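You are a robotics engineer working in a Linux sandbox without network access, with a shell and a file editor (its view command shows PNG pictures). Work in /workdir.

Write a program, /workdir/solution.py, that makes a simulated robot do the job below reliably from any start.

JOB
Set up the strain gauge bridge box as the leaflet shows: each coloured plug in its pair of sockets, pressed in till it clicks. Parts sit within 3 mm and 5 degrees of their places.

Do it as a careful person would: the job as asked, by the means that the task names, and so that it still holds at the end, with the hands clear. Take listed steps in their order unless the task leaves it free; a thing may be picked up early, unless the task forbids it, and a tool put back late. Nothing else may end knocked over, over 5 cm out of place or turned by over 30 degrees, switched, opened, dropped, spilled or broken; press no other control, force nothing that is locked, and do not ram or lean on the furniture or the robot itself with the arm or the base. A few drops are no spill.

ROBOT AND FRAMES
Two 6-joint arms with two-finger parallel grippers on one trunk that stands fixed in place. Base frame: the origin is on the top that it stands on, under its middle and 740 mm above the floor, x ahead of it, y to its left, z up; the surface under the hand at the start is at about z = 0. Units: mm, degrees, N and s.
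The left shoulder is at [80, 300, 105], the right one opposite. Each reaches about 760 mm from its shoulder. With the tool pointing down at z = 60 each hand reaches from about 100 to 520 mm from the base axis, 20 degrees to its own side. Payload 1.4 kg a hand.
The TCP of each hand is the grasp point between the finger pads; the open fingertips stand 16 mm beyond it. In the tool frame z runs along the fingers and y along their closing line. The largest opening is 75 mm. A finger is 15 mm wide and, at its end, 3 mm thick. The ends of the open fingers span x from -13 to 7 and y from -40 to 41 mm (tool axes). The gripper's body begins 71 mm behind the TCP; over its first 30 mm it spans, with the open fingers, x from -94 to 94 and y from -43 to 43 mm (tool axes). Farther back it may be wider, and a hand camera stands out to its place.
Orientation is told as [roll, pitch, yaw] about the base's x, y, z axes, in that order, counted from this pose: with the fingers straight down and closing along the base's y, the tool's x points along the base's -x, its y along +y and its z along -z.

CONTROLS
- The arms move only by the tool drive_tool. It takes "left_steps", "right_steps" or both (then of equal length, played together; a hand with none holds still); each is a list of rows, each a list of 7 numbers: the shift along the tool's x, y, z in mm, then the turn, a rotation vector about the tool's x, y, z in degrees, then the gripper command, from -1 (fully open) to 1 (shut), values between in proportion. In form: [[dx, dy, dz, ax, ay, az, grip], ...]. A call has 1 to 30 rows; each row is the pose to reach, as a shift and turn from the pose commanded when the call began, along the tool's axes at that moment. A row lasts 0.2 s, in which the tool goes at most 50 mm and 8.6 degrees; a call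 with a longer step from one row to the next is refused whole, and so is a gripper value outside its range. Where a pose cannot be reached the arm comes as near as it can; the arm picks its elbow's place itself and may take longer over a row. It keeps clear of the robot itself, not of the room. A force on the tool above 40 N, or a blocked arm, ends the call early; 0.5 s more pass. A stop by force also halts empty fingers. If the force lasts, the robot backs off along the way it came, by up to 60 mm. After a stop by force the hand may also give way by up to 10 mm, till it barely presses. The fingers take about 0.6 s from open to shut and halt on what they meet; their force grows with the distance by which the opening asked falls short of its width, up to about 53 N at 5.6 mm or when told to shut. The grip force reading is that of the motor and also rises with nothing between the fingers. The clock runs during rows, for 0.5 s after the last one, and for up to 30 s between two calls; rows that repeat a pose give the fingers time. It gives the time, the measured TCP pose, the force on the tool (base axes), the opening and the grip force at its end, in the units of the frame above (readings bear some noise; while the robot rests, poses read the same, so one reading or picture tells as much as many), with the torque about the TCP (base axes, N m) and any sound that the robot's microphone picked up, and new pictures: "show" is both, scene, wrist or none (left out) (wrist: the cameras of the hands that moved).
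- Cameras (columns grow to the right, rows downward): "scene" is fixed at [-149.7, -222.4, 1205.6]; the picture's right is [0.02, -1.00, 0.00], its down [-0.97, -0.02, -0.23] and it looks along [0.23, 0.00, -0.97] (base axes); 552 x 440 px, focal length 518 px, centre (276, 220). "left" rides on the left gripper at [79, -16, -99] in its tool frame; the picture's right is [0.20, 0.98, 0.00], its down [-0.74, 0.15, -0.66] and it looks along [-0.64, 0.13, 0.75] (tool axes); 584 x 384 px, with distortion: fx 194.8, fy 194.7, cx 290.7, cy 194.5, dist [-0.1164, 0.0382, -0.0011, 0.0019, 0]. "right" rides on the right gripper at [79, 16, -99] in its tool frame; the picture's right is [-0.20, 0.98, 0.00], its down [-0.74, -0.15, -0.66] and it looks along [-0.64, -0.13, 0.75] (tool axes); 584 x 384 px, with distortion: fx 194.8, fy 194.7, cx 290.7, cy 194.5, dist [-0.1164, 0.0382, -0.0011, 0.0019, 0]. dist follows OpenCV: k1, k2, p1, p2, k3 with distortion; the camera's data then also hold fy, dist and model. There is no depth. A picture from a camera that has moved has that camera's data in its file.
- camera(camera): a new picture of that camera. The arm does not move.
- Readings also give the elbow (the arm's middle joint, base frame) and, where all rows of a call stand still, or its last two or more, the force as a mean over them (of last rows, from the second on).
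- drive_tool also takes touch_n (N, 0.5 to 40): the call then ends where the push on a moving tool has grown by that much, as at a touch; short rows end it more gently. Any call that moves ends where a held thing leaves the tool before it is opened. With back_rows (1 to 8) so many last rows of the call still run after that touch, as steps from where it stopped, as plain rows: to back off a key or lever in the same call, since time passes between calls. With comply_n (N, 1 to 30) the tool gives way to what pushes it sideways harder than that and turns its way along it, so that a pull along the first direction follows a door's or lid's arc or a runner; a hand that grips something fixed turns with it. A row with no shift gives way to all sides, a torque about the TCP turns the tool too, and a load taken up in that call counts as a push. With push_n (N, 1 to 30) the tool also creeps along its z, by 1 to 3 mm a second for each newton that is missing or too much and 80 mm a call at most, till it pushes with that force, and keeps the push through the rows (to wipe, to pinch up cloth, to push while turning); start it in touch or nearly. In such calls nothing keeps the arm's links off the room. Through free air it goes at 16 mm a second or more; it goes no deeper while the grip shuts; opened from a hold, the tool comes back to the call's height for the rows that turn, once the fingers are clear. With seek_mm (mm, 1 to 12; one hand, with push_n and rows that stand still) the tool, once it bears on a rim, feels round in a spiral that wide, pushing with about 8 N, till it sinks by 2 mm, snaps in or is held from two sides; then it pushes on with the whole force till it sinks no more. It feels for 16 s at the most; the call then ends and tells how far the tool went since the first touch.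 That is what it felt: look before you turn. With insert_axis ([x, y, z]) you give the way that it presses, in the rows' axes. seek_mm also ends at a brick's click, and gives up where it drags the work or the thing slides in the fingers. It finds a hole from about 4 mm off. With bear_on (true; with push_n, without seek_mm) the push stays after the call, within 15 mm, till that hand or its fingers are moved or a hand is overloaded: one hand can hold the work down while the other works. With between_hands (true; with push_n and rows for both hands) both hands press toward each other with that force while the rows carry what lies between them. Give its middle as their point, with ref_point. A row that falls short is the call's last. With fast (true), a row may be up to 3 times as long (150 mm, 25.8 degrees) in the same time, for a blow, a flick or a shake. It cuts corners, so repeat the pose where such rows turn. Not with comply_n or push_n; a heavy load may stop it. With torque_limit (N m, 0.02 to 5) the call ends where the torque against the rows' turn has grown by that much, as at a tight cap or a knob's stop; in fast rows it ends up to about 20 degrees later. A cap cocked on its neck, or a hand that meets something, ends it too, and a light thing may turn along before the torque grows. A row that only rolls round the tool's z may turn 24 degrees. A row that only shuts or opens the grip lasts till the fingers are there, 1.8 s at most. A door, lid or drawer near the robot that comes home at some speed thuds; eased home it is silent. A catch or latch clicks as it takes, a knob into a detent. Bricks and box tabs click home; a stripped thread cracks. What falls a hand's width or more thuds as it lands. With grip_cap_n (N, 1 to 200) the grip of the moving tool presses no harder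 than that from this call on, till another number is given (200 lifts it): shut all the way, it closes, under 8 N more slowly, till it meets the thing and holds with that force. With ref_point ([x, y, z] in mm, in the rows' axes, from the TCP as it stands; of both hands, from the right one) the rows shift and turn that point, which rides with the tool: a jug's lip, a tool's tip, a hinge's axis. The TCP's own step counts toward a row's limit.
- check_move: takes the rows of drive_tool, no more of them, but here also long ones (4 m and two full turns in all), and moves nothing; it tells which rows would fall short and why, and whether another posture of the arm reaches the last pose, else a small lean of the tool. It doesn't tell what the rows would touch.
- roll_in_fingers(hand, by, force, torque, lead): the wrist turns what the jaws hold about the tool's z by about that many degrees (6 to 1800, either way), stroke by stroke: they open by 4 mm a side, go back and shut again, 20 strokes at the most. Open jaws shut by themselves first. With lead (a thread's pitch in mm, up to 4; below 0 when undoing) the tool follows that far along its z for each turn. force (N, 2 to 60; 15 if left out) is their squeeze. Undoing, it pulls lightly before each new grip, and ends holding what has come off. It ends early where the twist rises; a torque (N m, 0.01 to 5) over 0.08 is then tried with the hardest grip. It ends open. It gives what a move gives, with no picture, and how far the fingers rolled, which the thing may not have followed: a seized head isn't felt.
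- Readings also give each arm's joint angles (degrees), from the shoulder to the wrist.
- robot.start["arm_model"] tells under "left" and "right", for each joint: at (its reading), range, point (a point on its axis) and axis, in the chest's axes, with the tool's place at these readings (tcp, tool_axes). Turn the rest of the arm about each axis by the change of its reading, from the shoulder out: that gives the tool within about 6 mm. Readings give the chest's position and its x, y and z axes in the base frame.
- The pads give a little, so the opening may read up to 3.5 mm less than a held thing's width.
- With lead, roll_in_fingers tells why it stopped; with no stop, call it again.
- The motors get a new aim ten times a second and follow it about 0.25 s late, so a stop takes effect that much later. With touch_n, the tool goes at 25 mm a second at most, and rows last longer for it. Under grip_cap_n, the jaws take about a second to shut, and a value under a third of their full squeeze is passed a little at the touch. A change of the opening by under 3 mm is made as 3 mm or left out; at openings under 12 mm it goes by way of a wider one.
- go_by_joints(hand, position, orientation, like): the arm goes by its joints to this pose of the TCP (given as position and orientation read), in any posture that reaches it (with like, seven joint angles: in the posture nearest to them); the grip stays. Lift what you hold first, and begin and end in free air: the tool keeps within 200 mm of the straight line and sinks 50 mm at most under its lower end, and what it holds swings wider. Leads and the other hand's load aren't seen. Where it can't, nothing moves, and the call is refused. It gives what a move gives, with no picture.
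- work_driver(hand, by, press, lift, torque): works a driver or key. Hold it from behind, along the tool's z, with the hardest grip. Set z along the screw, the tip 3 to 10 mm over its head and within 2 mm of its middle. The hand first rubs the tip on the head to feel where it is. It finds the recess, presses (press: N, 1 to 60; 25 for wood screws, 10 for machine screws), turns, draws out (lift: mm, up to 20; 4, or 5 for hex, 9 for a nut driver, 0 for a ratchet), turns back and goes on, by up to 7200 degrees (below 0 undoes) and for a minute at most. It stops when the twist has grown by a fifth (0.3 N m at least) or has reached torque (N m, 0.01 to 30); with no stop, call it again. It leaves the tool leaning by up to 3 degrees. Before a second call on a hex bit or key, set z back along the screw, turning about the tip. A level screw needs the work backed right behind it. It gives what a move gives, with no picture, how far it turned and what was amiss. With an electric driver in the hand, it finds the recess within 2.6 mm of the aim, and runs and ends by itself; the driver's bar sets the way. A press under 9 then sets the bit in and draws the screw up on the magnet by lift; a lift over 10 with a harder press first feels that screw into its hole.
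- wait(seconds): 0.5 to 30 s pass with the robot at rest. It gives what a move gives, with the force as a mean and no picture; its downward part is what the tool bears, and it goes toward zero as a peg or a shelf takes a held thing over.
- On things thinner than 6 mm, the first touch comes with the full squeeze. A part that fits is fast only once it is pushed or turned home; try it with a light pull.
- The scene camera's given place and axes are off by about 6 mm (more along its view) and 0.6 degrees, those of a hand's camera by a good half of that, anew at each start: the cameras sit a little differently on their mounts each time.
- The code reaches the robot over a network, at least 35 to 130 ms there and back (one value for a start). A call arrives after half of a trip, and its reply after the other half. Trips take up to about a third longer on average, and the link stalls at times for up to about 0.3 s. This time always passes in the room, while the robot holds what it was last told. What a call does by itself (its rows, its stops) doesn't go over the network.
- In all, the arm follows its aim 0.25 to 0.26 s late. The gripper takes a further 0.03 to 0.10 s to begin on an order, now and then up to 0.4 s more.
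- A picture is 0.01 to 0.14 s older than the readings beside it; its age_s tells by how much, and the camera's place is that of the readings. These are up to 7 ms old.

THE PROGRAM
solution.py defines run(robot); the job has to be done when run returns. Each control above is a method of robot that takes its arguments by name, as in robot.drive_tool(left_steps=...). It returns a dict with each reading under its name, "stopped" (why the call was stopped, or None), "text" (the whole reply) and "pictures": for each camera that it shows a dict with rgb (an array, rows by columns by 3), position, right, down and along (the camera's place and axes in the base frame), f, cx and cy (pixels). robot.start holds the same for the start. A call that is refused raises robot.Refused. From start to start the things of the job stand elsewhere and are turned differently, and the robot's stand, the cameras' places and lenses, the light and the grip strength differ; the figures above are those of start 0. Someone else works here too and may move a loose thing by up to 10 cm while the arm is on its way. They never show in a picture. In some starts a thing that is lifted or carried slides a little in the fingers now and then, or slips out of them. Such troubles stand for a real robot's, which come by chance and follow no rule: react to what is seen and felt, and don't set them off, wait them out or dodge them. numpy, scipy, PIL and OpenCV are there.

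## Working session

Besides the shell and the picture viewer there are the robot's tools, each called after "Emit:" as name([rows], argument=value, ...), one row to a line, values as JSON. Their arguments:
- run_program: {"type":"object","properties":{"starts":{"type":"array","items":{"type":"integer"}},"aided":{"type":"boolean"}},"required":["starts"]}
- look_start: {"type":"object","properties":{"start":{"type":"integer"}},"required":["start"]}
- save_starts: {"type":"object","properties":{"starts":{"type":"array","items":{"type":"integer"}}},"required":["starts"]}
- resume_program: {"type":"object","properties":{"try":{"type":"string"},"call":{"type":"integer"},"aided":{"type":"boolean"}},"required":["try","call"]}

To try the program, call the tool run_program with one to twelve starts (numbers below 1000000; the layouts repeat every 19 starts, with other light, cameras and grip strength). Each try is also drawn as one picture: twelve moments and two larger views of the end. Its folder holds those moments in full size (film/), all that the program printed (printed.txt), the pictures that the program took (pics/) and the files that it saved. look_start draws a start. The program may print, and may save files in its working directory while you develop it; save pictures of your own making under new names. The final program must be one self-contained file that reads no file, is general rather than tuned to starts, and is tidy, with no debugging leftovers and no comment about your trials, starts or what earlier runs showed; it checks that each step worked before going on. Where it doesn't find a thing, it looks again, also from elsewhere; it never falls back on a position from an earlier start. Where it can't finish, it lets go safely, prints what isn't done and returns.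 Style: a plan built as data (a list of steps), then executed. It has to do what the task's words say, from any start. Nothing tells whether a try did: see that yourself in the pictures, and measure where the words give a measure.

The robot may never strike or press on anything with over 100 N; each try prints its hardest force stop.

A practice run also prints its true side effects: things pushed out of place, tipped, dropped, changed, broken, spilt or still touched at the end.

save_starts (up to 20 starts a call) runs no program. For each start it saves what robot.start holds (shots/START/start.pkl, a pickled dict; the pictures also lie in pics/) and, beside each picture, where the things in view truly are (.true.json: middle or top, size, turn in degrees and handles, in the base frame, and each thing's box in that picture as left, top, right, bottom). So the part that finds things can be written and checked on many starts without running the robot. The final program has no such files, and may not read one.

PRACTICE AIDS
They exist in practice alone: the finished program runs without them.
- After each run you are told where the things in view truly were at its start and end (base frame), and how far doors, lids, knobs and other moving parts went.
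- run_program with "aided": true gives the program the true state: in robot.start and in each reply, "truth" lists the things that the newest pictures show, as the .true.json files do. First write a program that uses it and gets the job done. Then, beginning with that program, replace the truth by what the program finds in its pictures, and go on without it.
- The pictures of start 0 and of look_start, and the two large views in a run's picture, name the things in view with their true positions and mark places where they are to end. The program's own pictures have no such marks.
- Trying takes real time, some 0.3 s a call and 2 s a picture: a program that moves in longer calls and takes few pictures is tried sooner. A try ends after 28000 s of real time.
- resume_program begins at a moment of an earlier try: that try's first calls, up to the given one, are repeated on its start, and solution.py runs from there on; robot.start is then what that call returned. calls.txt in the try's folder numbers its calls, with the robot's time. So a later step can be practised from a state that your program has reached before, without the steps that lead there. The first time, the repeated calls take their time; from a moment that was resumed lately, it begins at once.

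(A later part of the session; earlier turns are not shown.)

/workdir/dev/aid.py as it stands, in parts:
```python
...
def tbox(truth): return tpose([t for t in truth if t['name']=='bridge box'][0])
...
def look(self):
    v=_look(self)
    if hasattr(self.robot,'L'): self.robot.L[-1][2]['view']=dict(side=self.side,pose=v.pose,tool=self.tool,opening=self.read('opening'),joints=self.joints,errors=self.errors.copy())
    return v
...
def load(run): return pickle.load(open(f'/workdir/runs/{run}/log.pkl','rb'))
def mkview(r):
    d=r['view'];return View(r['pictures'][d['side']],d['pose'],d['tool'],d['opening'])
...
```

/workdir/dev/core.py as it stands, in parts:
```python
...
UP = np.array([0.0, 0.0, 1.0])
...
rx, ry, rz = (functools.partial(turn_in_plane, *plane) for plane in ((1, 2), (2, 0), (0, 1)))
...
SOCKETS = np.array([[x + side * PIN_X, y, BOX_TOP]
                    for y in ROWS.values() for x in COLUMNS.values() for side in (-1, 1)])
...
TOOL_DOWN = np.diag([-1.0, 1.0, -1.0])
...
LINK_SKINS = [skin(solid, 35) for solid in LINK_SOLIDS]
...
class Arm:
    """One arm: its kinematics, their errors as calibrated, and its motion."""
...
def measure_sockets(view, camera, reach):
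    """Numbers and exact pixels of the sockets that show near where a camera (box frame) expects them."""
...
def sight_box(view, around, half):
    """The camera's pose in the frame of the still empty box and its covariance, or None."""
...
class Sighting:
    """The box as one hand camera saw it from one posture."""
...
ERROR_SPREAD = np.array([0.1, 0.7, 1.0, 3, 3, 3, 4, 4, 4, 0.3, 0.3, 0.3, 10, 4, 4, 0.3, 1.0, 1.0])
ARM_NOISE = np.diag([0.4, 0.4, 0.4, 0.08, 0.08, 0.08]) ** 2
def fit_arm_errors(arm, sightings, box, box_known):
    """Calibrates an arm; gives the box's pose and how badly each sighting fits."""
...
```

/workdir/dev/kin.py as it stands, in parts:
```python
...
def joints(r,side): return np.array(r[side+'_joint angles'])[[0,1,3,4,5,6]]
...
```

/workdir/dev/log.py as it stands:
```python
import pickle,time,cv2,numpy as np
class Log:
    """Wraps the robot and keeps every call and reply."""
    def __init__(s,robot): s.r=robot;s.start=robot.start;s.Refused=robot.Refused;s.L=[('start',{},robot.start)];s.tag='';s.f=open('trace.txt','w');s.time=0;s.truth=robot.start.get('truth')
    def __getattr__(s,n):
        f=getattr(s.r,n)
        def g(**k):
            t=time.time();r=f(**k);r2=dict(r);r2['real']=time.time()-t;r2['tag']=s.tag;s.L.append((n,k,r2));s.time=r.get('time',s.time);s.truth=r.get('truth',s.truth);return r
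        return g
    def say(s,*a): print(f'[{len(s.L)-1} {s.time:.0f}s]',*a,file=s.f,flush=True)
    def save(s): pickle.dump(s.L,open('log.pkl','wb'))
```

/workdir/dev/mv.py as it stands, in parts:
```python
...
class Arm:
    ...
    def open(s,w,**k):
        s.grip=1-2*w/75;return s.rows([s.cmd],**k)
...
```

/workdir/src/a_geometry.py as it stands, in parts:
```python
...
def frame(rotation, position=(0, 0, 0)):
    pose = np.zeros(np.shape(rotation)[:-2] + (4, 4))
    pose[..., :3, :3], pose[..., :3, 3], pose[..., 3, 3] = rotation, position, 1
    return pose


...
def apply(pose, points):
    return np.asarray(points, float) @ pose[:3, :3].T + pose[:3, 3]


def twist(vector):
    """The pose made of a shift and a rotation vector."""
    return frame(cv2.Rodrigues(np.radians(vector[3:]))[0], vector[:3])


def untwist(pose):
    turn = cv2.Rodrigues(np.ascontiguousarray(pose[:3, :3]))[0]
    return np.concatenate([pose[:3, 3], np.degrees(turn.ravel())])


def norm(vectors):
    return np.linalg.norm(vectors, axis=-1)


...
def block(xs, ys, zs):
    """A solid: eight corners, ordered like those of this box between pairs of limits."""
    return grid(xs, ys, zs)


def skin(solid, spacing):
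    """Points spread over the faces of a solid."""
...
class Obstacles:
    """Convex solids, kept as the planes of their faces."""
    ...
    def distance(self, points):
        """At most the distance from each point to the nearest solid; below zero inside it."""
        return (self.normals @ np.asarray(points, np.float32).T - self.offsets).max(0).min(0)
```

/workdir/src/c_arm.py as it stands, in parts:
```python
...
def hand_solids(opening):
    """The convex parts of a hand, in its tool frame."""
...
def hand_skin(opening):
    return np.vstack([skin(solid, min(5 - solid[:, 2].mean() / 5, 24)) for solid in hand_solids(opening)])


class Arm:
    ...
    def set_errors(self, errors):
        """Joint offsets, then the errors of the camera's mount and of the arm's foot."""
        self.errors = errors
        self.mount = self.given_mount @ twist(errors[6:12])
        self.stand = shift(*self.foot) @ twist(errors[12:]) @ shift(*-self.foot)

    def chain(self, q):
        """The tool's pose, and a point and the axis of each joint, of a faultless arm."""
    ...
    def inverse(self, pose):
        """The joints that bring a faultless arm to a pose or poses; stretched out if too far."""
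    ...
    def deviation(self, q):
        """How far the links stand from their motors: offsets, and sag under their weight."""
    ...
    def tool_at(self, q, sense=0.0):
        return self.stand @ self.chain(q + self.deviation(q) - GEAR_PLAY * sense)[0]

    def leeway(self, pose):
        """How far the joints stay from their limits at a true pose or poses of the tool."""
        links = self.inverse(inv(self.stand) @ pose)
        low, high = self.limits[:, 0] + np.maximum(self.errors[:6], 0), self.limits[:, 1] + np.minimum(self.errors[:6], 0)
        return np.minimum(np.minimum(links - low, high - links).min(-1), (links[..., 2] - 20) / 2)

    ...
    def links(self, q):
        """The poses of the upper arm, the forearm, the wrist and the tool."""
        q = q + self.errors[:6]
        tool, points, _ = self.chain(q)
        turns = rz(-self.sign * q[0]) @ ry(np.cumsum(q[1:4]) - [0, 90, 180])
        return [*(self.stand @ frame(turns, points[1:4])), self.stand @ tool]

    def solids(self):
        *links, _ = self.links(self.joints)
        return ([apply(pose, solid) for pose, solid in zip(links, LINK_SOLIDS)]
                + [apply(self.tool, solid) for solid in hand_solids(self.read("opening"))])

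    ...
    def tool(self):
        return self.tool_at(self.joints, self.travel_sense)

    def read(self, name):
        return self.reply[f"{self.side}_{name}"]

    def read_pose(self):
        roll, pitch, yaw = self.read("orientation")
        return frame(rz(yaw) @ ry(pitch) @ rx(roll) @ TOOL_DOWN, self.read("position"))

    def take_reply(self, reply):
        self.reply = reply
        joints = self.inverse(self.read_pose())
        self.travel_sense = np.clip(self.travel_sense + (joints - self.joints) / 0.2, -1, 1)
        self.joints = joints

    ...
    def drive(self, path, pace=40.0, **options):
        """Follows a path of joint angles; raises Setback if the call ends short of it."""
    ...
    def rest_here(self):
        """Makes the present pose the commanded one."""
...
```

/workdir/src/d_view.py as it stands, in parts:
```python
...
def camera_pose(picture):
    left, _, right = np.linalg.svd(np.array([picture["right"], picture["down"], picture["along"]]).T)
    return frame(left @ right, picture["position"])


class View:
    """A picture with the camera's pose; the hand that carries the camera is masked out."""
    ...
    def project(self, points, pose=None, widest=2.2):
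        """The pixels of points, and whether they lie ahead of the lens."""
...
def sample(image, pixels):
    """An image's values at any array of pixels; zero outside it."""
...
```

View /workdir/v/m.png

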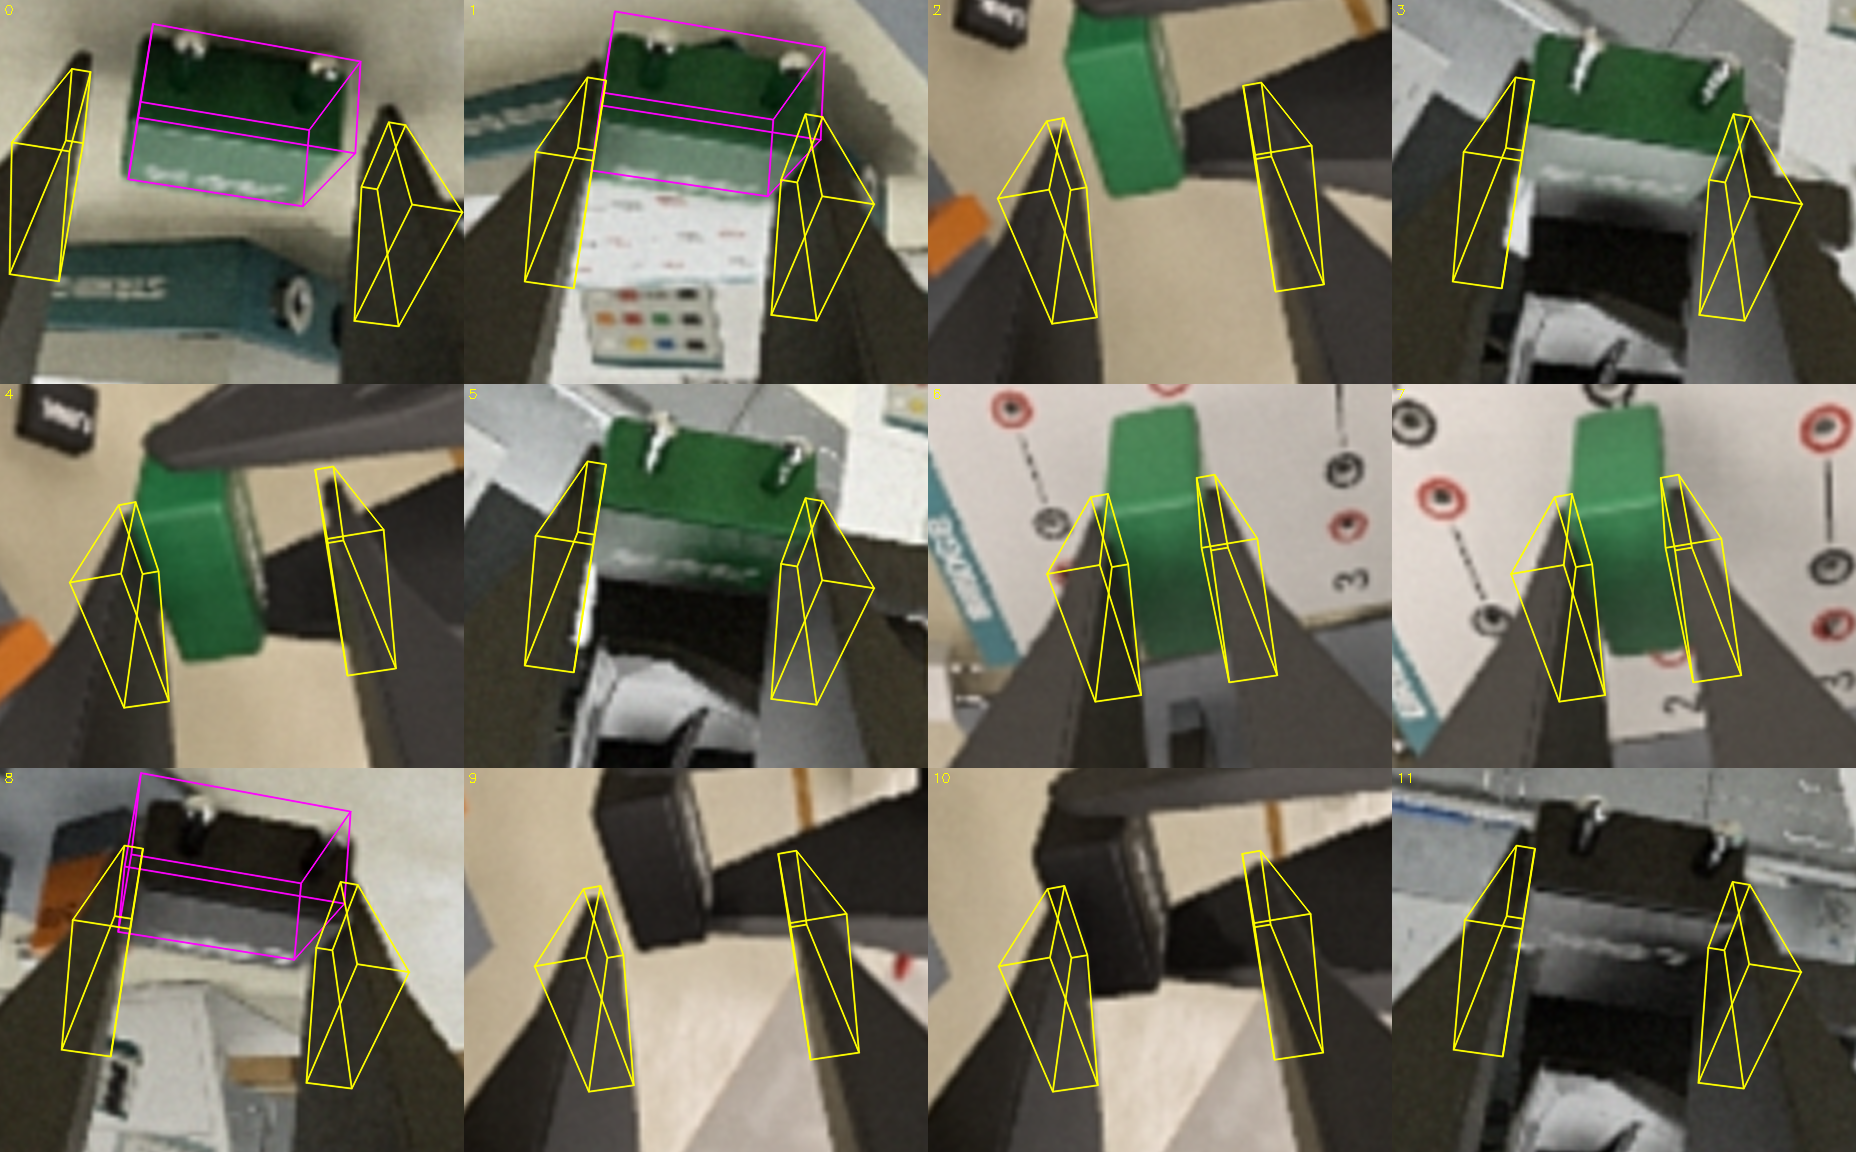

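```bash
cd /workdir && cat > t.py <<'E'
import sys;sys.path.insert(0,'/workdir/dev')
from aid import *
L=load('012_start14')
class R: pass
r=R();r.start=L[0][2];l=Arm(r,'left');B=tbox(r.start['truth']);S=[]
for i,(n,k,x) in enumerate(L[:125]):
    if n!='camera': l.take_reply(x)
    elif k['camera']=='left':
        v=mkview(x);s=sight_box(v,B,(190,140))
        if s: S.append(Sighting(l.joints,l.travel_sense,*s));print(i,l.joints.round(1),(np.delete(l.read('joint angles'),2)-l.joints).round(1),np.sqrt(np.diag(s[1])),x['pictures']['left'].get('age_s'))
def show():
    b,m=fit_arm_errors(l,S,B,False);print(l.errors,m,untwist(inv(B)@b))
    for s in S: print(untwist(inv(b@s.camera)@l.tool_at(s.joints,s.sense)@l.mount))
show()
core.ERROR_SPREAD*=10;show()
print(l.given_mount,{k:v for k,v in r.start['pictures']['left'].items() if k!='rgb'})
E
python3 t.py
```

```text
25 [66.7 34.2 48.6 66.3 90.7  1.3] [-0.1 -0.1  0.2 -0.1 -0.1 -0.1] [0.34 0.44 0.17 0.1  0.06 0.07] 0.013
27 [49.6 48.3 37.8 68.9 63.1 34.1] [-0.   0.   0.   0.   0.1  0. ] [0.24 0.31 0.16 0.09 0.06 0.05] 0.044
29 [44.6 47.9 44.3 72.5 58.  82.8] [-0.   0.1 -0.1  0.2 -0.  -0. ] [0.42 0.45 0.29 0.14 0.11 0.04] 0.031
31 [56.2 29.1 75.9 44.6 85.1 87.3] [ 0.  0.  0.  0. -0.  0.] [0.3  0.3  0.14 0.11 0.1  0.04] 0.04
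33 [ 72.3  51.5  30.9  68.9 113.2  27.5] [-0.  -0.1  0.1 -0.1 -0.  -0.1] [0.14 0.18 0.08 0.06 0.04 0.04] 0.036
35 [ 57.8  48.3  36.3  66.9  66.7 -26.8] [ 0.1  0.1 -0.1  0.1  0.1  0. ] [0.21 0.18 0.09 0.06 0.05 0.07] 0.034
37 [ 72.9  32.2  70.6  41.7  94.3 -53.2] [ 0.  -0.   0.  -0.   0.  -0.1] [0.19 0.17 0.08 0.05 0.05 0.06] 0.032
[-0.    1.51 -1.18  4.78  1.77 -2.69  0.73 -7.06  9.88  0.18 -0.11 -0.07  0.11  0.    3.19 -0.02 -1.05  0.02] [3.77 6.52 3.05 3.87 5.94 2.2  3.88] [  1.33 -11.75   0.     0.     0.     0.63]
[-0.59 -0.79 -1.27  0.02 -0.05  0.03]
[-0.5   1.32  2.13 -0.14 -0.06  0.  ]
[-0.96 -0.82 -0.25 -0.09 -0.09 -0.04]
[ 0.31 -0.78 -1.33 -0.02  0.07  0.1 ]
[ 2.24 -0.24 -0.02  0.14  0.13 -0.03]
[ 0.59 -0.15  0.55 -0.1  -0.06 -0.01]
[-1.29  1.05 -0.19  0.04  0.09  0.03]
[-0.    2.25 -1.28  4.41  1.8  -2.64  0.75 -8.1  10.72  0.18 -0.12 -0.07  5.55  0.38  7.47 -0.24 -1.15  0.01] [3.08 6.27 2.6  3.81 6.32 2.24 4.09] [ 2.2  -5.35  0.    0.    0.    0.68]
[-0.68 -0.52 -0.99  0.02 -0.05  0.04]
[-0.42  1.27  2.15 -0.1  -0.07 -0.03]
[-0.83 -0.71 -0.22 -0.04 -0.05 -0.04]
[ 0.01 -0.54 -1.44 -0.01  0.08  0.09]
[ 2.4  -0.57  0.08  0.1   0.12 -0.01]
[ 0.52 -0.4   0.59 -0.09 -0.07 -0.04]
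[-1.24  1.24 -0.33  0.07  0.08  0.05]
[[  0.2   -0.74  -0.64  80.87]
 [  0.98   0.15   0.13 -17.25]
 [ -0.    -0.66   0.75 -99.28]
 [  0.     0.     0.     1.  ]] {'position': array([317.1, 279.9, 207. ]), 'right': array([-0.2 ,  0.98,  0.  ]), 'down': array([0.75, 0.15, 0.65]), 'along': array([ 0.63,  0.13, -0.76]), 'f': 194.8, 'cx': 290.7, 'cy': 194.5, 'fy': 194.7, 'dist': array([-0.12,  0.04, -0.  ,  0.  ,  0.  ]), 'model': 'radial', 'age_s': 0.034}
```

```bash
cd /workdir && cat > t.py <<'E'
import sys;sys.path.insert(0,'/workdir/dev')
from aid import *
for run in('012_start14','011_start14'):
  L=load(run)
  class R: pass
  r=R();r.start=L[0][2];l=Arm(r,'left');B=tbox(r.start['truth']);S=[]
  for i,(n,k,x) in enumerate(L[:125]):
    if n!='camera': l.take_reply(x)
    elif k['camera']=='left':
        v=mkview(x);s=sight_box(v,B,(190,140))
        if s: S.append(Sighting(l.joints,l.travel_sense,*s));print(i,l.inverse(camera_pose(x['pictures']['left'])@inv(l.given_mount))-l.joints,l.travel_sense,l.read('contact_force'))
  b,m=fit_arm_errors(l,S,B,False);print(l.errors,m)
  for s in S: A=b@s.camera;C=l.tool_at(s.joints,s.sense)@l.mount;Z=rz(s.joints[0]);print(Z@(C-A)[:3,3],Z@untwist(C@inv(A))[3:],s.joints.round())
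print(x['pictures']['left']['right'].tolist() if 0 else r.start['pictures']['left']['right'].tolist())
E
python3 t.py
```

```text
25 [-0.03  0.18 -0.28  0.2  -0.01 -0.07] [ 1.  1. -1. -1.  1.  1.] [1.5, -1.9, 0.7]
27 [-0.02  0.16 -0.26  0.2   0.03 -0.11] [-1.  1. -1.  1. -1.  1.] [-4.0, 3.1, -1.6]
29 [-0.08  0.11 -0.23  0.17  0.05 -0.15] [-1.   -0.57  1.    1.   -1.    1.  ] [2.1, -1.5, 1.7]
31 [-0.04  0.02  0.02 -0.04  0.02 -0.09] [ 1. -1.  1. -1.  1.  1.] [2.2, -2.8, 1.2]
33 [ 0.02  0.41 -0.77  0.39  0.01 -0.11] [ 1.  1. -1.  1.  1. -1.] [-4.5, 11.6, -3.8]
35 [ 0.08  0.49 -0.95  0.6   0.12  0.02] [-1. -1.  1. -1. -1. -1.] [2.2, -2.5, 0.8]
37 [ 0.02  0.19 -0.24  0.26  0.12 -0.07] [ 1. -1.  1. -1.  1. -1.] [-0.1, 2.7, -1.8]
[-0.    1.51 -1.18  4.78  1.77 -2.69  0.73 -7.06  9.88  0.18 -0.11 -0.07  0.11  0.    3.19 -0.02 -1.05  0.02] [3.77 6.52 3.05 3.87 5.94 2.2  3.88]
[-1.35 -0.85 -0.2 ] [ 0.    0.02 -0.06] [67. 34. 49. 66. 91.  1.]
[ 2.37  0.83 -0.44] [ 0.05 -0.14  0.03] [50. 48. 38. 69. 63. 34.]
[ 0.95 -0.83  0.23] [ 0.09 -0.09  0.04] [45. 48. 44. 73. 58. 83.]
[-0.37 -1.46  0.43] [ 0.02  0.12 -0.03] [56. 29. 76. 45. 85. 87.]
[-1.6   1.59 -0.02] [-0.09  0.09  0.14] [ 72.  51.  31.  69. 113.  27.]
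[ 0.64  0.27 -0.44] [-0.07 -0.09 -0.03] [ 58.  48.  36.  67.  67. -27.]
[-0.7  -1.48  0.36] [ 0.06 -0.04  0.07] [ 73.  32.  71.  42.  94. -53.]
25 [-0.01  0.18 -0.32  0.25 -0.   -0.05] [ 1.  1. -1. -1.  1.  1.] [1.9, -5.6, 3.4]
27 [-0.01  0.46 -0.91  0.53  0.03 -0.  ] [-1.  1. -1.  1. -1.  1.] [-9.4, 8.6, -5.3]
29 [-0.03 -0.15  0.24 -0.15  0.08  0.01] [-1.   -0.49  1.    1.   -1.    1.  ] [-2.1, 0.3, -0.5]
31 [-0.01  0.09 -0.15  0.04  0.02 -0.05] [ 1. -1.  1. -1.  1.  1.] [2.5, -3.3, 1.4]
33 [-0.02  0.54 -1.05  0.61 -0.02 -0.05] [ 1.  1. -1.  1.  1. -1.] [-0.7, 4.2, -2.2]
35 [ 0.08  0.52 -1.03  0.68  0.15 -0.05] [-1. -1.  1. -1. -1. -1.] [-1.8, 2.7, -1.3]
37 [ 0.05  0.27 -0.4   0.36  0.15  0.  ] [ 1. -1.  1. -1.  1. -1.] [2.0, -3.1, 0.2]
[ 0.    1.44 -1.36  5.    1.65 -2.68  0.58 -7.53 10.85  0.23 -0.09 -0.05  0.12  0.    2.79  0.03 -1.14  0.  ] [3.57 6.41 2.9  3.12 4.92 2.31 2.74]
[-1.13 -0.58  0.21] [-0.08  0.11 -0.05] [67. 34. 49. 66. 91.  1.]
[ 2.12  0.82 -0.7 ] [ 0.05 -0.18  0.1 ] [50. 48. 38. 69. 63. 34.]
[ 0.95 -0.83  0.35] [ 0.11 -0.07 -0.02] [45. 48. 44. 73. 58. 82.]
[-0.45 -1.    0.44] [-0.05  0.08 -0.02] [56. 29. 75. 45. 85. 87.]
[-1.56  1.12  0.01] [-0.04  0.11  0.05] [ 72.  51.  32.  69. 113.  27.]
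[ 0.67 -0.29 -0.45] [-0.01 -0.09  0.04] [ 58.  48.  36.  67.  66. -27.]
[-0.63 -0.92  0.33] [ 0.05 -0.04  0.07] [ 73.  32.  70.  42.  94. -53.]
[-0.203, 0.9791, 0.001]
```

```bash
cd /workdir && cat > t.py <<'E'
import sys;sys.path.insert(0,'/workdir/dev')
from aid import *
L=load('012_start14')
class R: pass
r=R();r.start=L[0][2];B=tbox(r.start['truth'])
for side in('left','right'):
  l=Arm(r,side);S=[];V=[]
  for i,(n,k,x) in enumerate(L[:75]):
    if n!='camera': l.take_reply(x)
    elif k['camera']==side:
        v=mkview(x);s=sight_box(v,B,(190,140))
        if side=='left':print(i,untwist(inv(l.read_pose())@camera_pose(x['pictures'][side])@inv(l.given_mount)))
        if s and i<40:
            S.append(Sighting(l.joints,l.travel_sense,*s));nn,px=measure_sockets(v,s[0],2);V.append((v,nn,px,s[0]))
  ps=[];
  def f(p):
    o=[]
    for j,(v,nn,px,c) in enumerate(V):
        v.focal=F+p[:2];v.centre=C+p[2:4];v.dist=D+np.r_[p[4:8],0]/100
        o.append((v.project(SOCKETS[nn],c@twist(p[8+6*j:14+6*j]))[0]-px).ravel())
    return np.concatenate(o)
  F,C,D=V[0][0].focal,V[0][0].centre,V[0][0].dist
  z=np.zeros(8+6*len(V));print(side,f(z).std(),[len(v[1]) for v in V]);s=least_squares(f,z);print(s.x[:8],s.fun.std(),D)
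E
python3 t.py
```

```text
25 [-0.02  0.31  0.22 -0.01  0.1   0.04]
27 [-0.12  0.35  0.11 -0.07  0.04  0.05]
29 [-0.78 -0.02 -0.36 -0.02 -0.07  0.06]
31 [-0.46  0.05  0.2   0.01 -0.04  0.06]
33 [-0.24 -0.38  0.17 -0.    0.02  0.14]
35 [-0.35 -0.19  0.28 -0.01  0.17 -0.01]
37 [ 0.35 -0.23  0.49  0.11  0.21  0.11]
43 [ 0.79 -0.18  0.48 -0.    0.19  0.24]
51 [-0.03  0.2  -0.23 -0.08  0.1   0.05]
55 [-0.26  0.22 -0.18 -0.07  0.02  0.13]
64 [-0.15  0.05  0.08 -0.03  0.1   0.11]
72 [ 0.18 -0.26  0.1  -0.03  0.12  0.08]
left 0.07696414074148437 [21, 24, 22, 18, 22, 19, 22]
[-0.04  0.05 -0.13  0.2   0.08 -0.    0.06  0.04] 0.07379627128146271 [-0.12  0.04 -0.    0.    0.  ]
right 0.058959415448724066 [24, 19, 23, 19, 22, 24, 18, 19, 23]
[-0.31 -0.47  0.22 -0.5  -0.21  0.08 -0.06  0.03] 0.05662455943573883 [-0.12  0.04 -0.    0.    0.  ]
```

```bash
cd /workdir && cat > dev/cal1.py <<'E'
import sys;sys.path.insert(0,'/workdir/dev')
from aid import *
class R: pass
def sightings(run,side,upto=999):
    L=load(run);r=R();r.start=L[0][2];l=Arm(r,side);S=[];T=r.start['truth'];B=tbox(T)
    for i,(n,k,x) in enumerate(L[:upto]):
        if n not in('camera','check_move'): l.take_reply(x)
        if i and side in x.get('pictures',{}):
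            v=View(x['pictures'][side],l.tool@l.mount,l.tool,l.read('opening'));s=sight_box(v,B,(190,140))
            if s: S.append(Sighting(l.joints,l.travel_sense,*s))
    return l,S,B
E
cat > t.py <<'E'
import sys;sys.path.insert(0,'/workdir/dev')
from cal1 import *
l,S,B=sightings('012_start14','left',40);S+=sightings('011_start14','left')[1]+sightings('010_start14','left')[1]
b,m=fit_arm_errors(l,S,B,False);e0=l.errors.copy();print((m**2).sum())
Wt=[np.linalg.cholesky(np.linalg.inv(s.covariance + ARM_NOISE)).T for s in S]
def f(p,mode):
    l.set_errors(p[:18]);o=[]
    for w,s in zip(Wt,S):
        T=l.tool_at(s.joints,s.sense)
        if mode[0]<4:
            K=l.links(s.joints)[mode[0]];T=K@twist(np.eye(6)[mode[1]]*p[18])@inv(K)@T
        elif mode[0]==4: T=l.tool_at(s.joints+np.eye(6)[mode[1]]*p[18]*s.sense,s.sense)
        else: T=l.tool_at(s.joints+np.eye(6)[mode[1]]*p[18]*(s.joints-S[0].joints)/100,s.sense)
        o.append(w@untwist(inv(b@s.camera)@T@l.mount))
    return np.concatenate(o+[p[:18]/ERROR_SPREAD,p[18:]/20])
res=[]
for mode in itertools.product(range(6),range(6)):
    s=least_squares(f,np.r_[e0,0],args=(mode,),method='lm',xtol=1e-3);res.append((2*s.cost,mode,s.x[18],s.x[:18]))
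for x in sorted(res,key=lambda x:x[0])[:6]:print(*x)
E
time python3 t.py
```

```text
416.74849311392813
215.56814471936548 (1, 1) 9.259627798917395 [ 0.    1.43 -1.25  5.01  1.87 -2.47  0.19 -6.61  9.29  0.2  -0.15 -0.1  -5.12 -4.58  0.86 -0.07 -1.11 -0.28]
215.56815912074663 (0, 1) 9.260339693724251 [ 0.    1.43 -1.25  5.01  1.87 -2.47  0.19 -6.61  9.29  0.2  -0.15 -0.1  -5.11 -4.58  0.86 -0.07 -1.11 -0.28]
215.56817950348022 (2, 1) 9.259630783398807 [ 0.    1.43 -1.25  5.01  1.87 -2.47  0.2  -6.61  9.29  0.2  -0.15 -0.1  -5.12 -4.58  0.86 -0.07 -1.11 -0.28]
231.75636197660805 (2, 3) 7.150070987962656 [ 0.    1.45 -1.29  5.08 -5.31 -2.5   0.24 -6.56  9.35  0.19 -0.14 -0.09 -4.62 -4.76 -0.02 -0.07 -1.18 -0.37]
235.7504505362891 (2, 5) -1.0328556841730294 [-0.01  1.32 -1.33  5.04  1.58 -2.44  0.05 -6.58  9.38  0.18 -0.16 -0.11 -5.11 -3.97  1.07  0.03 -0.92  0.74]
366.74827062189235 (0, 3) 0.7800018267526729 [-0.01  1.7  -1.48  4.82  1.03 -2.67  1.18 -6.77  9.98  0.18 -0.05 -0.03 -0.31  0.28  3.57  0.07 -1.1   0.73]
real	0m17.354s
user	0m19.072s
sys	0m0.140s
```

```bash
cd /workdir && cat > t.py <<'E'
import sys;sys.path.insert(0,'/workdir/dev')
from cal1 import *
import os
if not os.path.exists('dev/cal1.pkl'):
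    D={}
    for side in('left','right'):
        l,S,B=sightings('012_start14',side,40);S+=sightings('011_start14',side)[1]+sightings('010_start14',side)[1];D[14,side]=l,S,B
        for s in(6,13,16):
            try: D[s,side]=sightings(f'005_start{s}',side)
            except Exception as e: print(s,e)
    pickle.dump(D,open('dev/cal1.pkl','wb'))
D=pickle.load(open('dev/cal1.pkl','rb'))
modes=list(itertools.product(range(7),range(6)))
for key,(l,S,B) in D.items():
    b,m=fit_arm_errors(l,S,B,False);e0=l.errors.copy();print(key,len(S),(m**2).sum().round(),e0[:12])
    Wt=[np.linalg.cholesky(np.linalg.inv(s.covariance + ARM_NOISE)).T for s in S]
    def f(p,mode=(0,0),a=0):
        l.set_errors(p[:18]);o=[]
        for w,s in zip(Wt,S):
            T=l.tool_at(s.joints,s.sense);u=np.eye(6)[mode[1]]*a
            if mode[0]<4:
                K=l.links(s.joints)[mode[0]];T=K@twist(u)@inv(K)@T
            elif mode[0]==4: T=l.tool_at(s.joints+u*s.sense,s.sense)
            elif mode[0]==5: T=l.tool_at(s.joints+u*(s.joints-S[0].joints)/100,s.sense)
            else: T=l.tool_at(s.joints+u*(l.deviation(s.joints)-p[:6]),s.sense)
            o.append(w@untwist(inv(b@s.camera)@T@l.mount))
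        return np.concatenate(o+[p[:18]/ERROR_SPREAD])
    r0=f(e0);J=np.array([(f(e0+d*.01)-r0)/.01 for d in np.eye(18)]).T;X={m:(f(e0,m,.01)-r0)/.01 for m in modes};ch=[]
    for k in range(3):
        o=[]
        for m in modes:
            A=np.c_[J,X[m]];x=np.linalg.lstsq(A,-r0,rcond=1e-6)[0];o.append((((A@x+r0)**2).sum(),m,x))
        c,m,x=min(o,key=lambda t:t[0]);J=np.c_[J,X[m]];ch.append(m);print('   ',round(c),ch,x[18:],(e0+x[:18])[6:9])
E
time python3 t.py
```

```text
(14, 'left') 22 417.0 [-0.    1.75 -1.52  4.95  1.64 -2.69  1.03 -6.97 10.18  0.19 -0.09 -0.06]
    215 [(1, 1)] [9.26] [ 0.19 -6.6   9.29]
    170 [(1, 1), (0, 3)] [8.73 0.62] [ 0.36 -6.39  9.13]
    157 [(1, 1), (0, 3), (0, 2)] [ 8.48  0.59 -2.78] [ 0.35 -5.77  8.55]
(6, 'left') 28 15686.0 [ 0.   -0.88  2.65 -3.22  0.45  6.86 -2.4   4.29 -5.9   0.04  0.08  0.02]
    14381 [(2, 2)] [31.44] [-3.43  0.2  -2.76]
    13495 [(2, 2), (0, 2)] [ 44.9  -19.16] [-4.47  2.48 -4.97]
    13311 [(2, 2), (0, 2), (2, 0)] [ 47.54 -24.21  11.7 ] [-4.39  1.16 -3.84]
(13, 'left') 29 72.0 [ 0.   -0.01 -0.75 -4.07  0.03 -1.21  0.36  3.81 -2.06 -0.52  0.06  0.06]
    73 [(0, 5)] [0.31] [ 0.37  3.82 -2.06]
    69 [(0, 5), (1, 0)] [0.31 0.98] [ 0.38  3.49 -1.77]
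    67 [(0, 5), (1, 0), (1, 3)] [ 0.27  0.93 -0.1 ] [ 0.43  3.56 -1.82]
(16, 'left') 28 52.0 [ 0.    0.09 -0.69  1.73 -0.33  0.59 -3.65  5.41 -2.71 -0.11 -0.19 -0.11]
    55 [(1, 2)] [2.72] [-3.64  5.17 -2.49]
    53 [(1, 2), (3, 2)] [ 2.59 -5.53] [-3.64  1.57  1.64]
    52 [(1, 2), (3, 2), (6, 3)] [ 3.03 -5.34  0.51] [-3.65  1.55  1.63]
(14, 'right') 27 55.0 [-0.   -0.1  -0.93 -0.28  0.37 -0.4  -0.49  0.62  7.1  -0.41 -0.07 -0.06]
    55 [(4, 3)] [-0.05] [-0.5   0.42  7.29]
    51 [(4, 3), (0, 3)] [-0.06  0.13] [-0.43  0.4   7.23]
    47 [(4, 3), (0, 3), (5, 0)] [-0.06  0.14  0.13] [-0.42  0.35  7.31]
(6, 'right') 26 23166.0 [ -0.    -1.45   0.65   0.21  -0.22  -5.19  -2.55   8.2  -21.22   0.15   0.09   0.03]
    21904 [(4, 4)] [0.83] [ -2.31   9.63 -22.42]
    20568 [(4, 4), (2, 5)] [0.84 3.37] [ -1.35   7.27 -21.56]
    19234 [(4, 4), (2, 5), (2, 1)] [ 0.89  7.33 21.75] [ -0.71   5.62 -20.34]
(13, 'right') 26 65.0 [ 0.    0.33 -0.44 -0.94  0.92  2.08 -1.29 -4.72 -3.69 -0.24 -0.13 -0.08]
    61 [(5, 5)] [-0.1] [-1.3  -4.78 -3.73]
    55 [(5, 5), (4, 5)] [-0.12  0.05] [-1.29 -4.84 -3.69]
    52 [(5, 5), (4, 5), (3, 0)] [-0.12  0.04  5.95] [-0.11 -0.41  0.1 ]
(16, 'right') 26 73.0 [-0.   -0.51 -0.73  3.49  0.09  0.53  1.23  0.68 -4.65 -0.19 -0.01 -0.03]
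    75 [(1, 3)] [0.23] [ 1.22  0.67 -4.66]
    72 [(1, 3), (6, 3)] [0.21 0.63] [ 1.2   0.51 -4.51]
    69 [(1, 3), (6, 3), (2, 5)] [0.29 0.81 0.16] [ 1.2   0.54 -4.53]
real	0m25.885s
user	0m41.484s
sys	0m1.055s
```

```bash
cd /workdir
cat > solution.py <<'E'
import sys;sys.path.insert(0,'/workdir/dev')
from aid import *
def run(robot):
    r=Log(robot)
    try: body(r)
    except Setback as e: r.say(e)
    finally: r.save()
def body(r):
    a=Arm(r,'right');l=Arm(r,'left');a.rest_here();l.rest_here();B=tbox(r.truth);rng=np.random.default_rng(0)
    PARK=np.array([-40,-30,90,75,90,0.])
    for x in(a,l): x.drive([x.command+[0,-15,5,0,0,0],PARK])
    wedge=np.array([[x,y+z*.5,z] for x in(-330,330) for y in(130,400) for z in(0,280)])
    O=Obstacles(a.solids()+[apply(B,wedge),block((-999,999),(-999,999),(-50,55)),block((-30,30),(-30,30),(0,900))])
    pts=lambda q:np.vstack([apply(p,k) for p,k in zip(l.links(q)[1:],LINK_SKINS[1:]+[hand_skin(75)])])
    v=l.look();C=[]
    for q in rng.uniform((10,-40,30,-30,25,-110),(110,70,130,82,155,110),(40000,6)):
        c=l.chain(q)[0]@l.mount;d=c[:3,3]-B[:3,3]-48*UP
        if norm(d)>400 or d[2]/norm(d)<.5:continue
        px,ah=v.project(apply(B,SOCKETS),c)
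        if (ah&(sample(v.free,px)>0)).sum()<20 or O.distance(pts(q)).min()<45:continue
        C.append(q)
    C=np.array(C);r.say(len(C));ch=[0];sc=[1,1,1,1,1,.5]
    for k in range(29): ch.append(norm((C[:,None]-C[ch])*sc).min(1).argmax())
    Q=list(C[ch])
    while Q:
        q=Q.pop(np.argmin([norm((x-l.command)*sc) for x in Q]))
        if min(O.distance(pts(x)).min() for x in np.linspace(l.command,q,10))<30: continue
        l.drive([q,q]);l.look();l.drive([q]);l.look()
    l.drive([PARK]);a.drive([np.array([0,-15,110,80,90,0.])]);T0=a.chain(a.command)[0];n=0
    while n<500:
        az=rng.uniform(-30,30);T=frame(rz(az)@ry(rng.uniform(-40,35))@rx(rng.uniform(-30,30))@TOOL_DOWN@rz(rng.uniform(-115,115)),a.foot+rz(az)@[rng.uniform(70,240),0,rng.uniform(10,140)])
        if a.leeway(T)<3: continue
        r.tag=T;r.check_move(right_steps=[untwist(inv(T0)@T).tolist()+[-.33]]);n+=1
E
```

```text
(no output)
```

Emit:
run_program(starts=[14], aided=true)

```text
start 14: the program ran to its end; ended at 134 s after 629 calls; force stops 0; side effects: none; picture: runs/013_start14/film.png
truly, at the start (base frame, mm): bridge box middle [294.0, -208.0, 24.0], turned -94.0 degrees; black link plug middle [326.0, 8.0, 31.0], turned -90.0 degrees; blue dummy plug middle [299.0, -411.0, 31.0], turned -92.0 degrees; yellow shunt plug middle [145.0, -169.0, 8.0], turned -41.0 degrees; white gain plug middle [424.0, -52.0, 8.0], turned 70.0 degrees; black link plug middle [384.0, -388.0, 14.0], turned 68.0 degrees; green dummy plug middle [144.0, -19.0, 8.0], turned 44.0 degrees; red shunt plug middle [409.0, -479.0, 13.0], turned 121.0 degrees; orange gain plug middle [326.0, 80.0, 31.0], turned -90.0 degrees; black link plug middle [258.0, 196.0, 8.0],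 turned 45.0 degrees; red shunt plug middle [296.0, -483.0, 31.0], turned -92.0 degrees; white gain plug middle [338.0, -619.0, 8.0], turned -121.0 degrees; leaflet middle [578.0, -231.0, 133.0], turned -96.0 degrees; resistor board middle [295.0, -447.0, 11.0], turned -92.0 degrees; plug board middle [324.0, 44.0, 11.0], turned -90.0 degrees
truly, at the end (base frame, mm): bridge box middle [294.0, -208.0, 24.0], turned -94.0 degrees; black link plug middle [326.0, 8.0, 31.0], turned -90.0 degrees; blue dummy plug middle [299.0, -411.0, 31.0], turned -92.0 degrees; yellow shunt plug middle [145.0, -169.0, 8.0], turned -41.0 degrees; white gain plug middle [424.0, -52.0, 8.0], turned 70.0 degrees; black link plug middle [384.0, -388.0, 14.0], turned 68.0 degrees; green dummy plug middle [144.0, -19.0, 8.0], turned 44.0 degrees; red shunt plug middle [409.0, -479.0, 13.0], turned 121.0 degrees; orange gain plug middle [326.0, 80.0, 31.0], turned -90.0 degrees; black link plug middle [258.0, 196.0, 8.0], turned 45.0 degrees; red shunt plug middle [296.0, -483.0, 31.0], turned -92.0 degrees; white gain plug middle [338.0, -619.0, 8.0], turned -121.0 degrees; resistor board middle [295.0, -447.0, 11.0], turned -92.0 degrees; leaflet middle [578.0, -231.0, 133.0], turned -96.0 degrees; plug board middle [324.0, 44.0, 11.0], turned -90.0 degrees
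```

```bash
cd /workdir && cat runs/013*/trace.txt; cat > t.py <<'E'
import sys;sys.path.insert(0,'/workdir/dev')
from cal1 import *
import re,collections
L=load('013_start14');C=[x for x in L if x[0]=='check_move']
for k,n in collections.Counter(re.sub(r'[-\d.]+','#',x[2]['text'])[:330] for x in C).most_common(6):print(n,k)
print(np.mean([x[2]['real'] for x in C]))
E
python3 t.py
```

```text
[5 6s] 298
355 every row is in reach
100 right hand would fall short: row # (row #: the arm would meet the robot's body; short by # mm and # degrees; no clear posture reaches the last pose from here; it does with the tool turned by [#, #, #] degrees about the base axes)
44 right hand would fall short: row # (row #: the arm would meet the robot's body; short by # mm and # degrees; no clear posture reaches the last pose from here)
1 right hand would fall short: row # (row #: the arm would meet the robot's body; short by # mm and # degrees; another posture of the arm reaches the last pose)
0.09143930959701538
```

```bash
cd /workdir && cat > t.py <<'E'
import sys;sys.path.insert(0,'/workdir/dev')
from cal1 import *
L=load('013_start14');C=[x for x in L if x[0]=='check_move']
r=R();r.start=L[0][2];a=Arm(r,'right')
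rows=[];y=[]
sol=hand_solids(50);parts=[np.vstack([skin(s,8) for s in sol[:8]])]+[skin(s,8) for s in sol[8:]]
for x in C:
    T=x[2]['tag'];q=a.inverse(T);K=a.links(q)
    obs=[apply(K[0],LINK_SOLIDS[0]),a.foot+block((-38,38),(-38,38),(0,70))]
    rows.append([Obstacles([o]).distance(apply(T,p)).min() for o in obs for p in parts]+[q[2]]);y.append('every' in x[2]['text'])
rows=np.array(rows);y=np.array(y);m=rows[:,:-1].min(1)
pickle.dump((a,[x[2]['tag'] for x in C],y),open('dev/self.pkl','wb'))
for j in range(12):
    k=rows[:,:-1].argmin(1)==j
    print(j,'fail',np.sort(m[k&~y])[-7:].round(),'ok',np.sort(m[k&y])[:7].round())
l,S,B=sightings('013_start14','left');print(len(S));pickle.dump((l,S,B),open('dev/cal2.pkl','wb'))
for o in(0,1):
    b,m=fit_arm_errors(l,S[o::2],B,False);print(l.errors,m.round(1))
for s in S[1::2]: A=b@s.camera;C=l.tool_at(s.joints,s.sense)@l.mount;Z=rz(s.joints[0]);print(Z@(C-A)[:3,3],Z@untwist(C@inv(A))[3:],s.joints.round(),s.sense.round())
E
python3 t.py
```

```text
0 fail [-2. -2.  0.  4.  5.  6.  9.] ok [1. 1. 3. 3. 4. 8. 9.]
1 fail [-15. -14. -11. -10.  -9.  -6.  -5.] ok [-6. -2.  0.  2.  4.  5. 11.]
2 fail [-21. -18.] ok [15.]
3 fail [] ok [18.]
4 fail [-36. -35. -35. -34. -31. -24. -22.] ok [-12. -11.   4.   8.  19.]
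5 fail [-12. -12. -10. -10.  -7.  -4.  -0.] ok [-32. -31. -27. -25. -25. -20. -20.]
6 fail [] ok [ 37.  74.  91.  92.  95.  98. 100.]
7 fail [] ok []
8 fail [] ok []
9 fail [] ok []
10 fail [] ok []
11 fail [-29.] ok [ 37.  42. 105. 121.]
46
[ 0.    0.79 -0.87  4.94  1.7  -2.47  1.38 -2.99  5.46  0.2  -0.13 -0.11  0.14 -0.01 -5.35  0.24 -1.19 -0.01] [ 4.1  3.   3.   4.2  2.6  7.2 19.1  2.4  3.4  2.2  2.   1.6  1.8  2.7  1.8  1.6  3.4  3.   5.   2.5  2.7  1.8  4.8]
[ 0.   -0.43 -1.42  5.91  1.32 -2.77 -0.56 -3.25  2.02  0.04  0.05  0.09  0.17 -0.01 -7.92  1.26 -0.58 -0.05] [  8.1   7.2  13.2  10.8   9.8  11.9  21.1   9.4   9.2   8.4   9.8  11.9  13.3   5.8   6.1   7.6   5.3   4.7   4.7  11.7  13.7   6.8 105.3]
[ 3.1  -2.81  2.2 ] [-0.06  0.56  0.21] [66. 16. 85. 13. 77. 76.] [ 1. -1.  1. -1. -1.  1.]
[ 3.14 -3.28  2.58] [-0.1   0.68 -0.04] [58. 13. 69. 54. 80. 92.] [-1. -1. -1.  1.  1.  1.]
[ 4.85 -2.59  1.04] [-0.25  0.71  0.24] [ 66.  42.  44.  60. 108. 101.] [1. 1. 0. 0. 1. 1.]
[ 0.44 -3.9   0.07] [-0.1   0.49  0.21] [ 65.  39.  42.  80. 121.  25.] [-1. -1. -1.  1.  1. -1.]
[-0.28 -4.71  2.17] [0.2  0.35 0.23] [49. 35. 48. 75. 72. 11.] [-1. -1.  1. -1. -1. -1.]
[4.   0.09 3.06] [0.34 0.09 0.5 ] [45. 45. 50. 69. 26. 10.] [-1.  1.  0. -0. -1. -1.]
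[8.4  2.98 3.43] [ 0.75 -0.14  0.09] [42. 52. 33. 40. 28. 75.] [-1. -0.  1. -1.  1.  1.]
[ 5.66 -4.75  3.7 ] [ 0.23  0.49 -0.08] [37. 22. 69. 81. 37. 98.] [-1. -1.  1.  1.  1.  1.]
[ 1.79 -3.91  3.34] [0.34 0.42 0.26] [42. 22. 91. 25. 33. 46.] [ 1. -1.  1. -1. -1. -0.]
[ 4.67 -4.59  5.48] [ 0.52  0.8  -0.04] [ 41.  -7. 125.  16.  42.  81.] [-1. -1.  1. -1.  1.  1.]
[ 0.53 -4.66  1.93] [0.9  0.2  0.07] [ 25.   3. 129. -25.  37.  84.] [-1.  1.  1. -1. -1.  1.]
[ 3.97 -3.81  1.  ] [0.41 0.45 0.11] [ 53.  13. 115. -20.  76.  96.] [ 1.  1. -1.  0.  1.  1.]
[ 3.35 -6.18  2.34] [0.34 0.73 0.22] [ 54. -23. 129.  14.  90.  82.] [ 1. -1.  1.  1.  1. -1.]
[ 2.27 -1.45 -1.37] [ 0.28  0.03 -0.07] [ 37. -25. 129.  11.  39. -94.] [-1. -1.  1. -1. -1. -1.]
[ 2.06 -1.22 -1.68] [0.12 0.02 0.09] [  34.    7.   92.   36.   28. -108.] [-1.  1. -1.  1. -1. -1.]
[ 0.87  1.99 -2.71] [-0.43  0.22 -0.02] [ 63.  40.  54.  46.  73. -77.] [ 1.  1. -1. -1. -1.  1.]
[ 0.17  3.86 -0.02] [-0.56  0.03  0.09] [  74.   40.   40.   77.   94. -106.] [ 1.  0. -1.  1.  1. -1.]
[1.33 0.82 0.18] [ 0.13 -0.22 -0.03] [ 47.  31.  32.  78.  55. -99.] [-1. -1. -1.  1. -1.  1.]
[-0.81 -0.73  0.45] [-0.19  0.07  0.33] [ 53.  13.  71.  80.  45. -67.] [ 1. -1.  1.  1. -1.  1.]
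[ 4.09  1.71 -2.39] [-0.04  0.13 -0.15] [ 63.  11. 117. -17.  74. -90.] [-1.  1.  1. -1. -1.  1.]
[ 6.67 -1.63  0.65] [-0.4   0.72  0.3 ] [ 74.  12. 100.   1. 130.  96.] [ 1.  1. -1.  1.  1.  1.]
[-0.76 -1.14 -0.8 ] [-0.14  0.44  0.14] [ 74.   9.  74.  63. 139. -12.] [ 1. -1. -1.  1.  1. -1.]
[-28.08  40.01   3.39] [0.3  0.32 0.11] [ 39. -18. 124.  64.  55.  86.] [-1. -1.  1.  1. -1.  1.]
```

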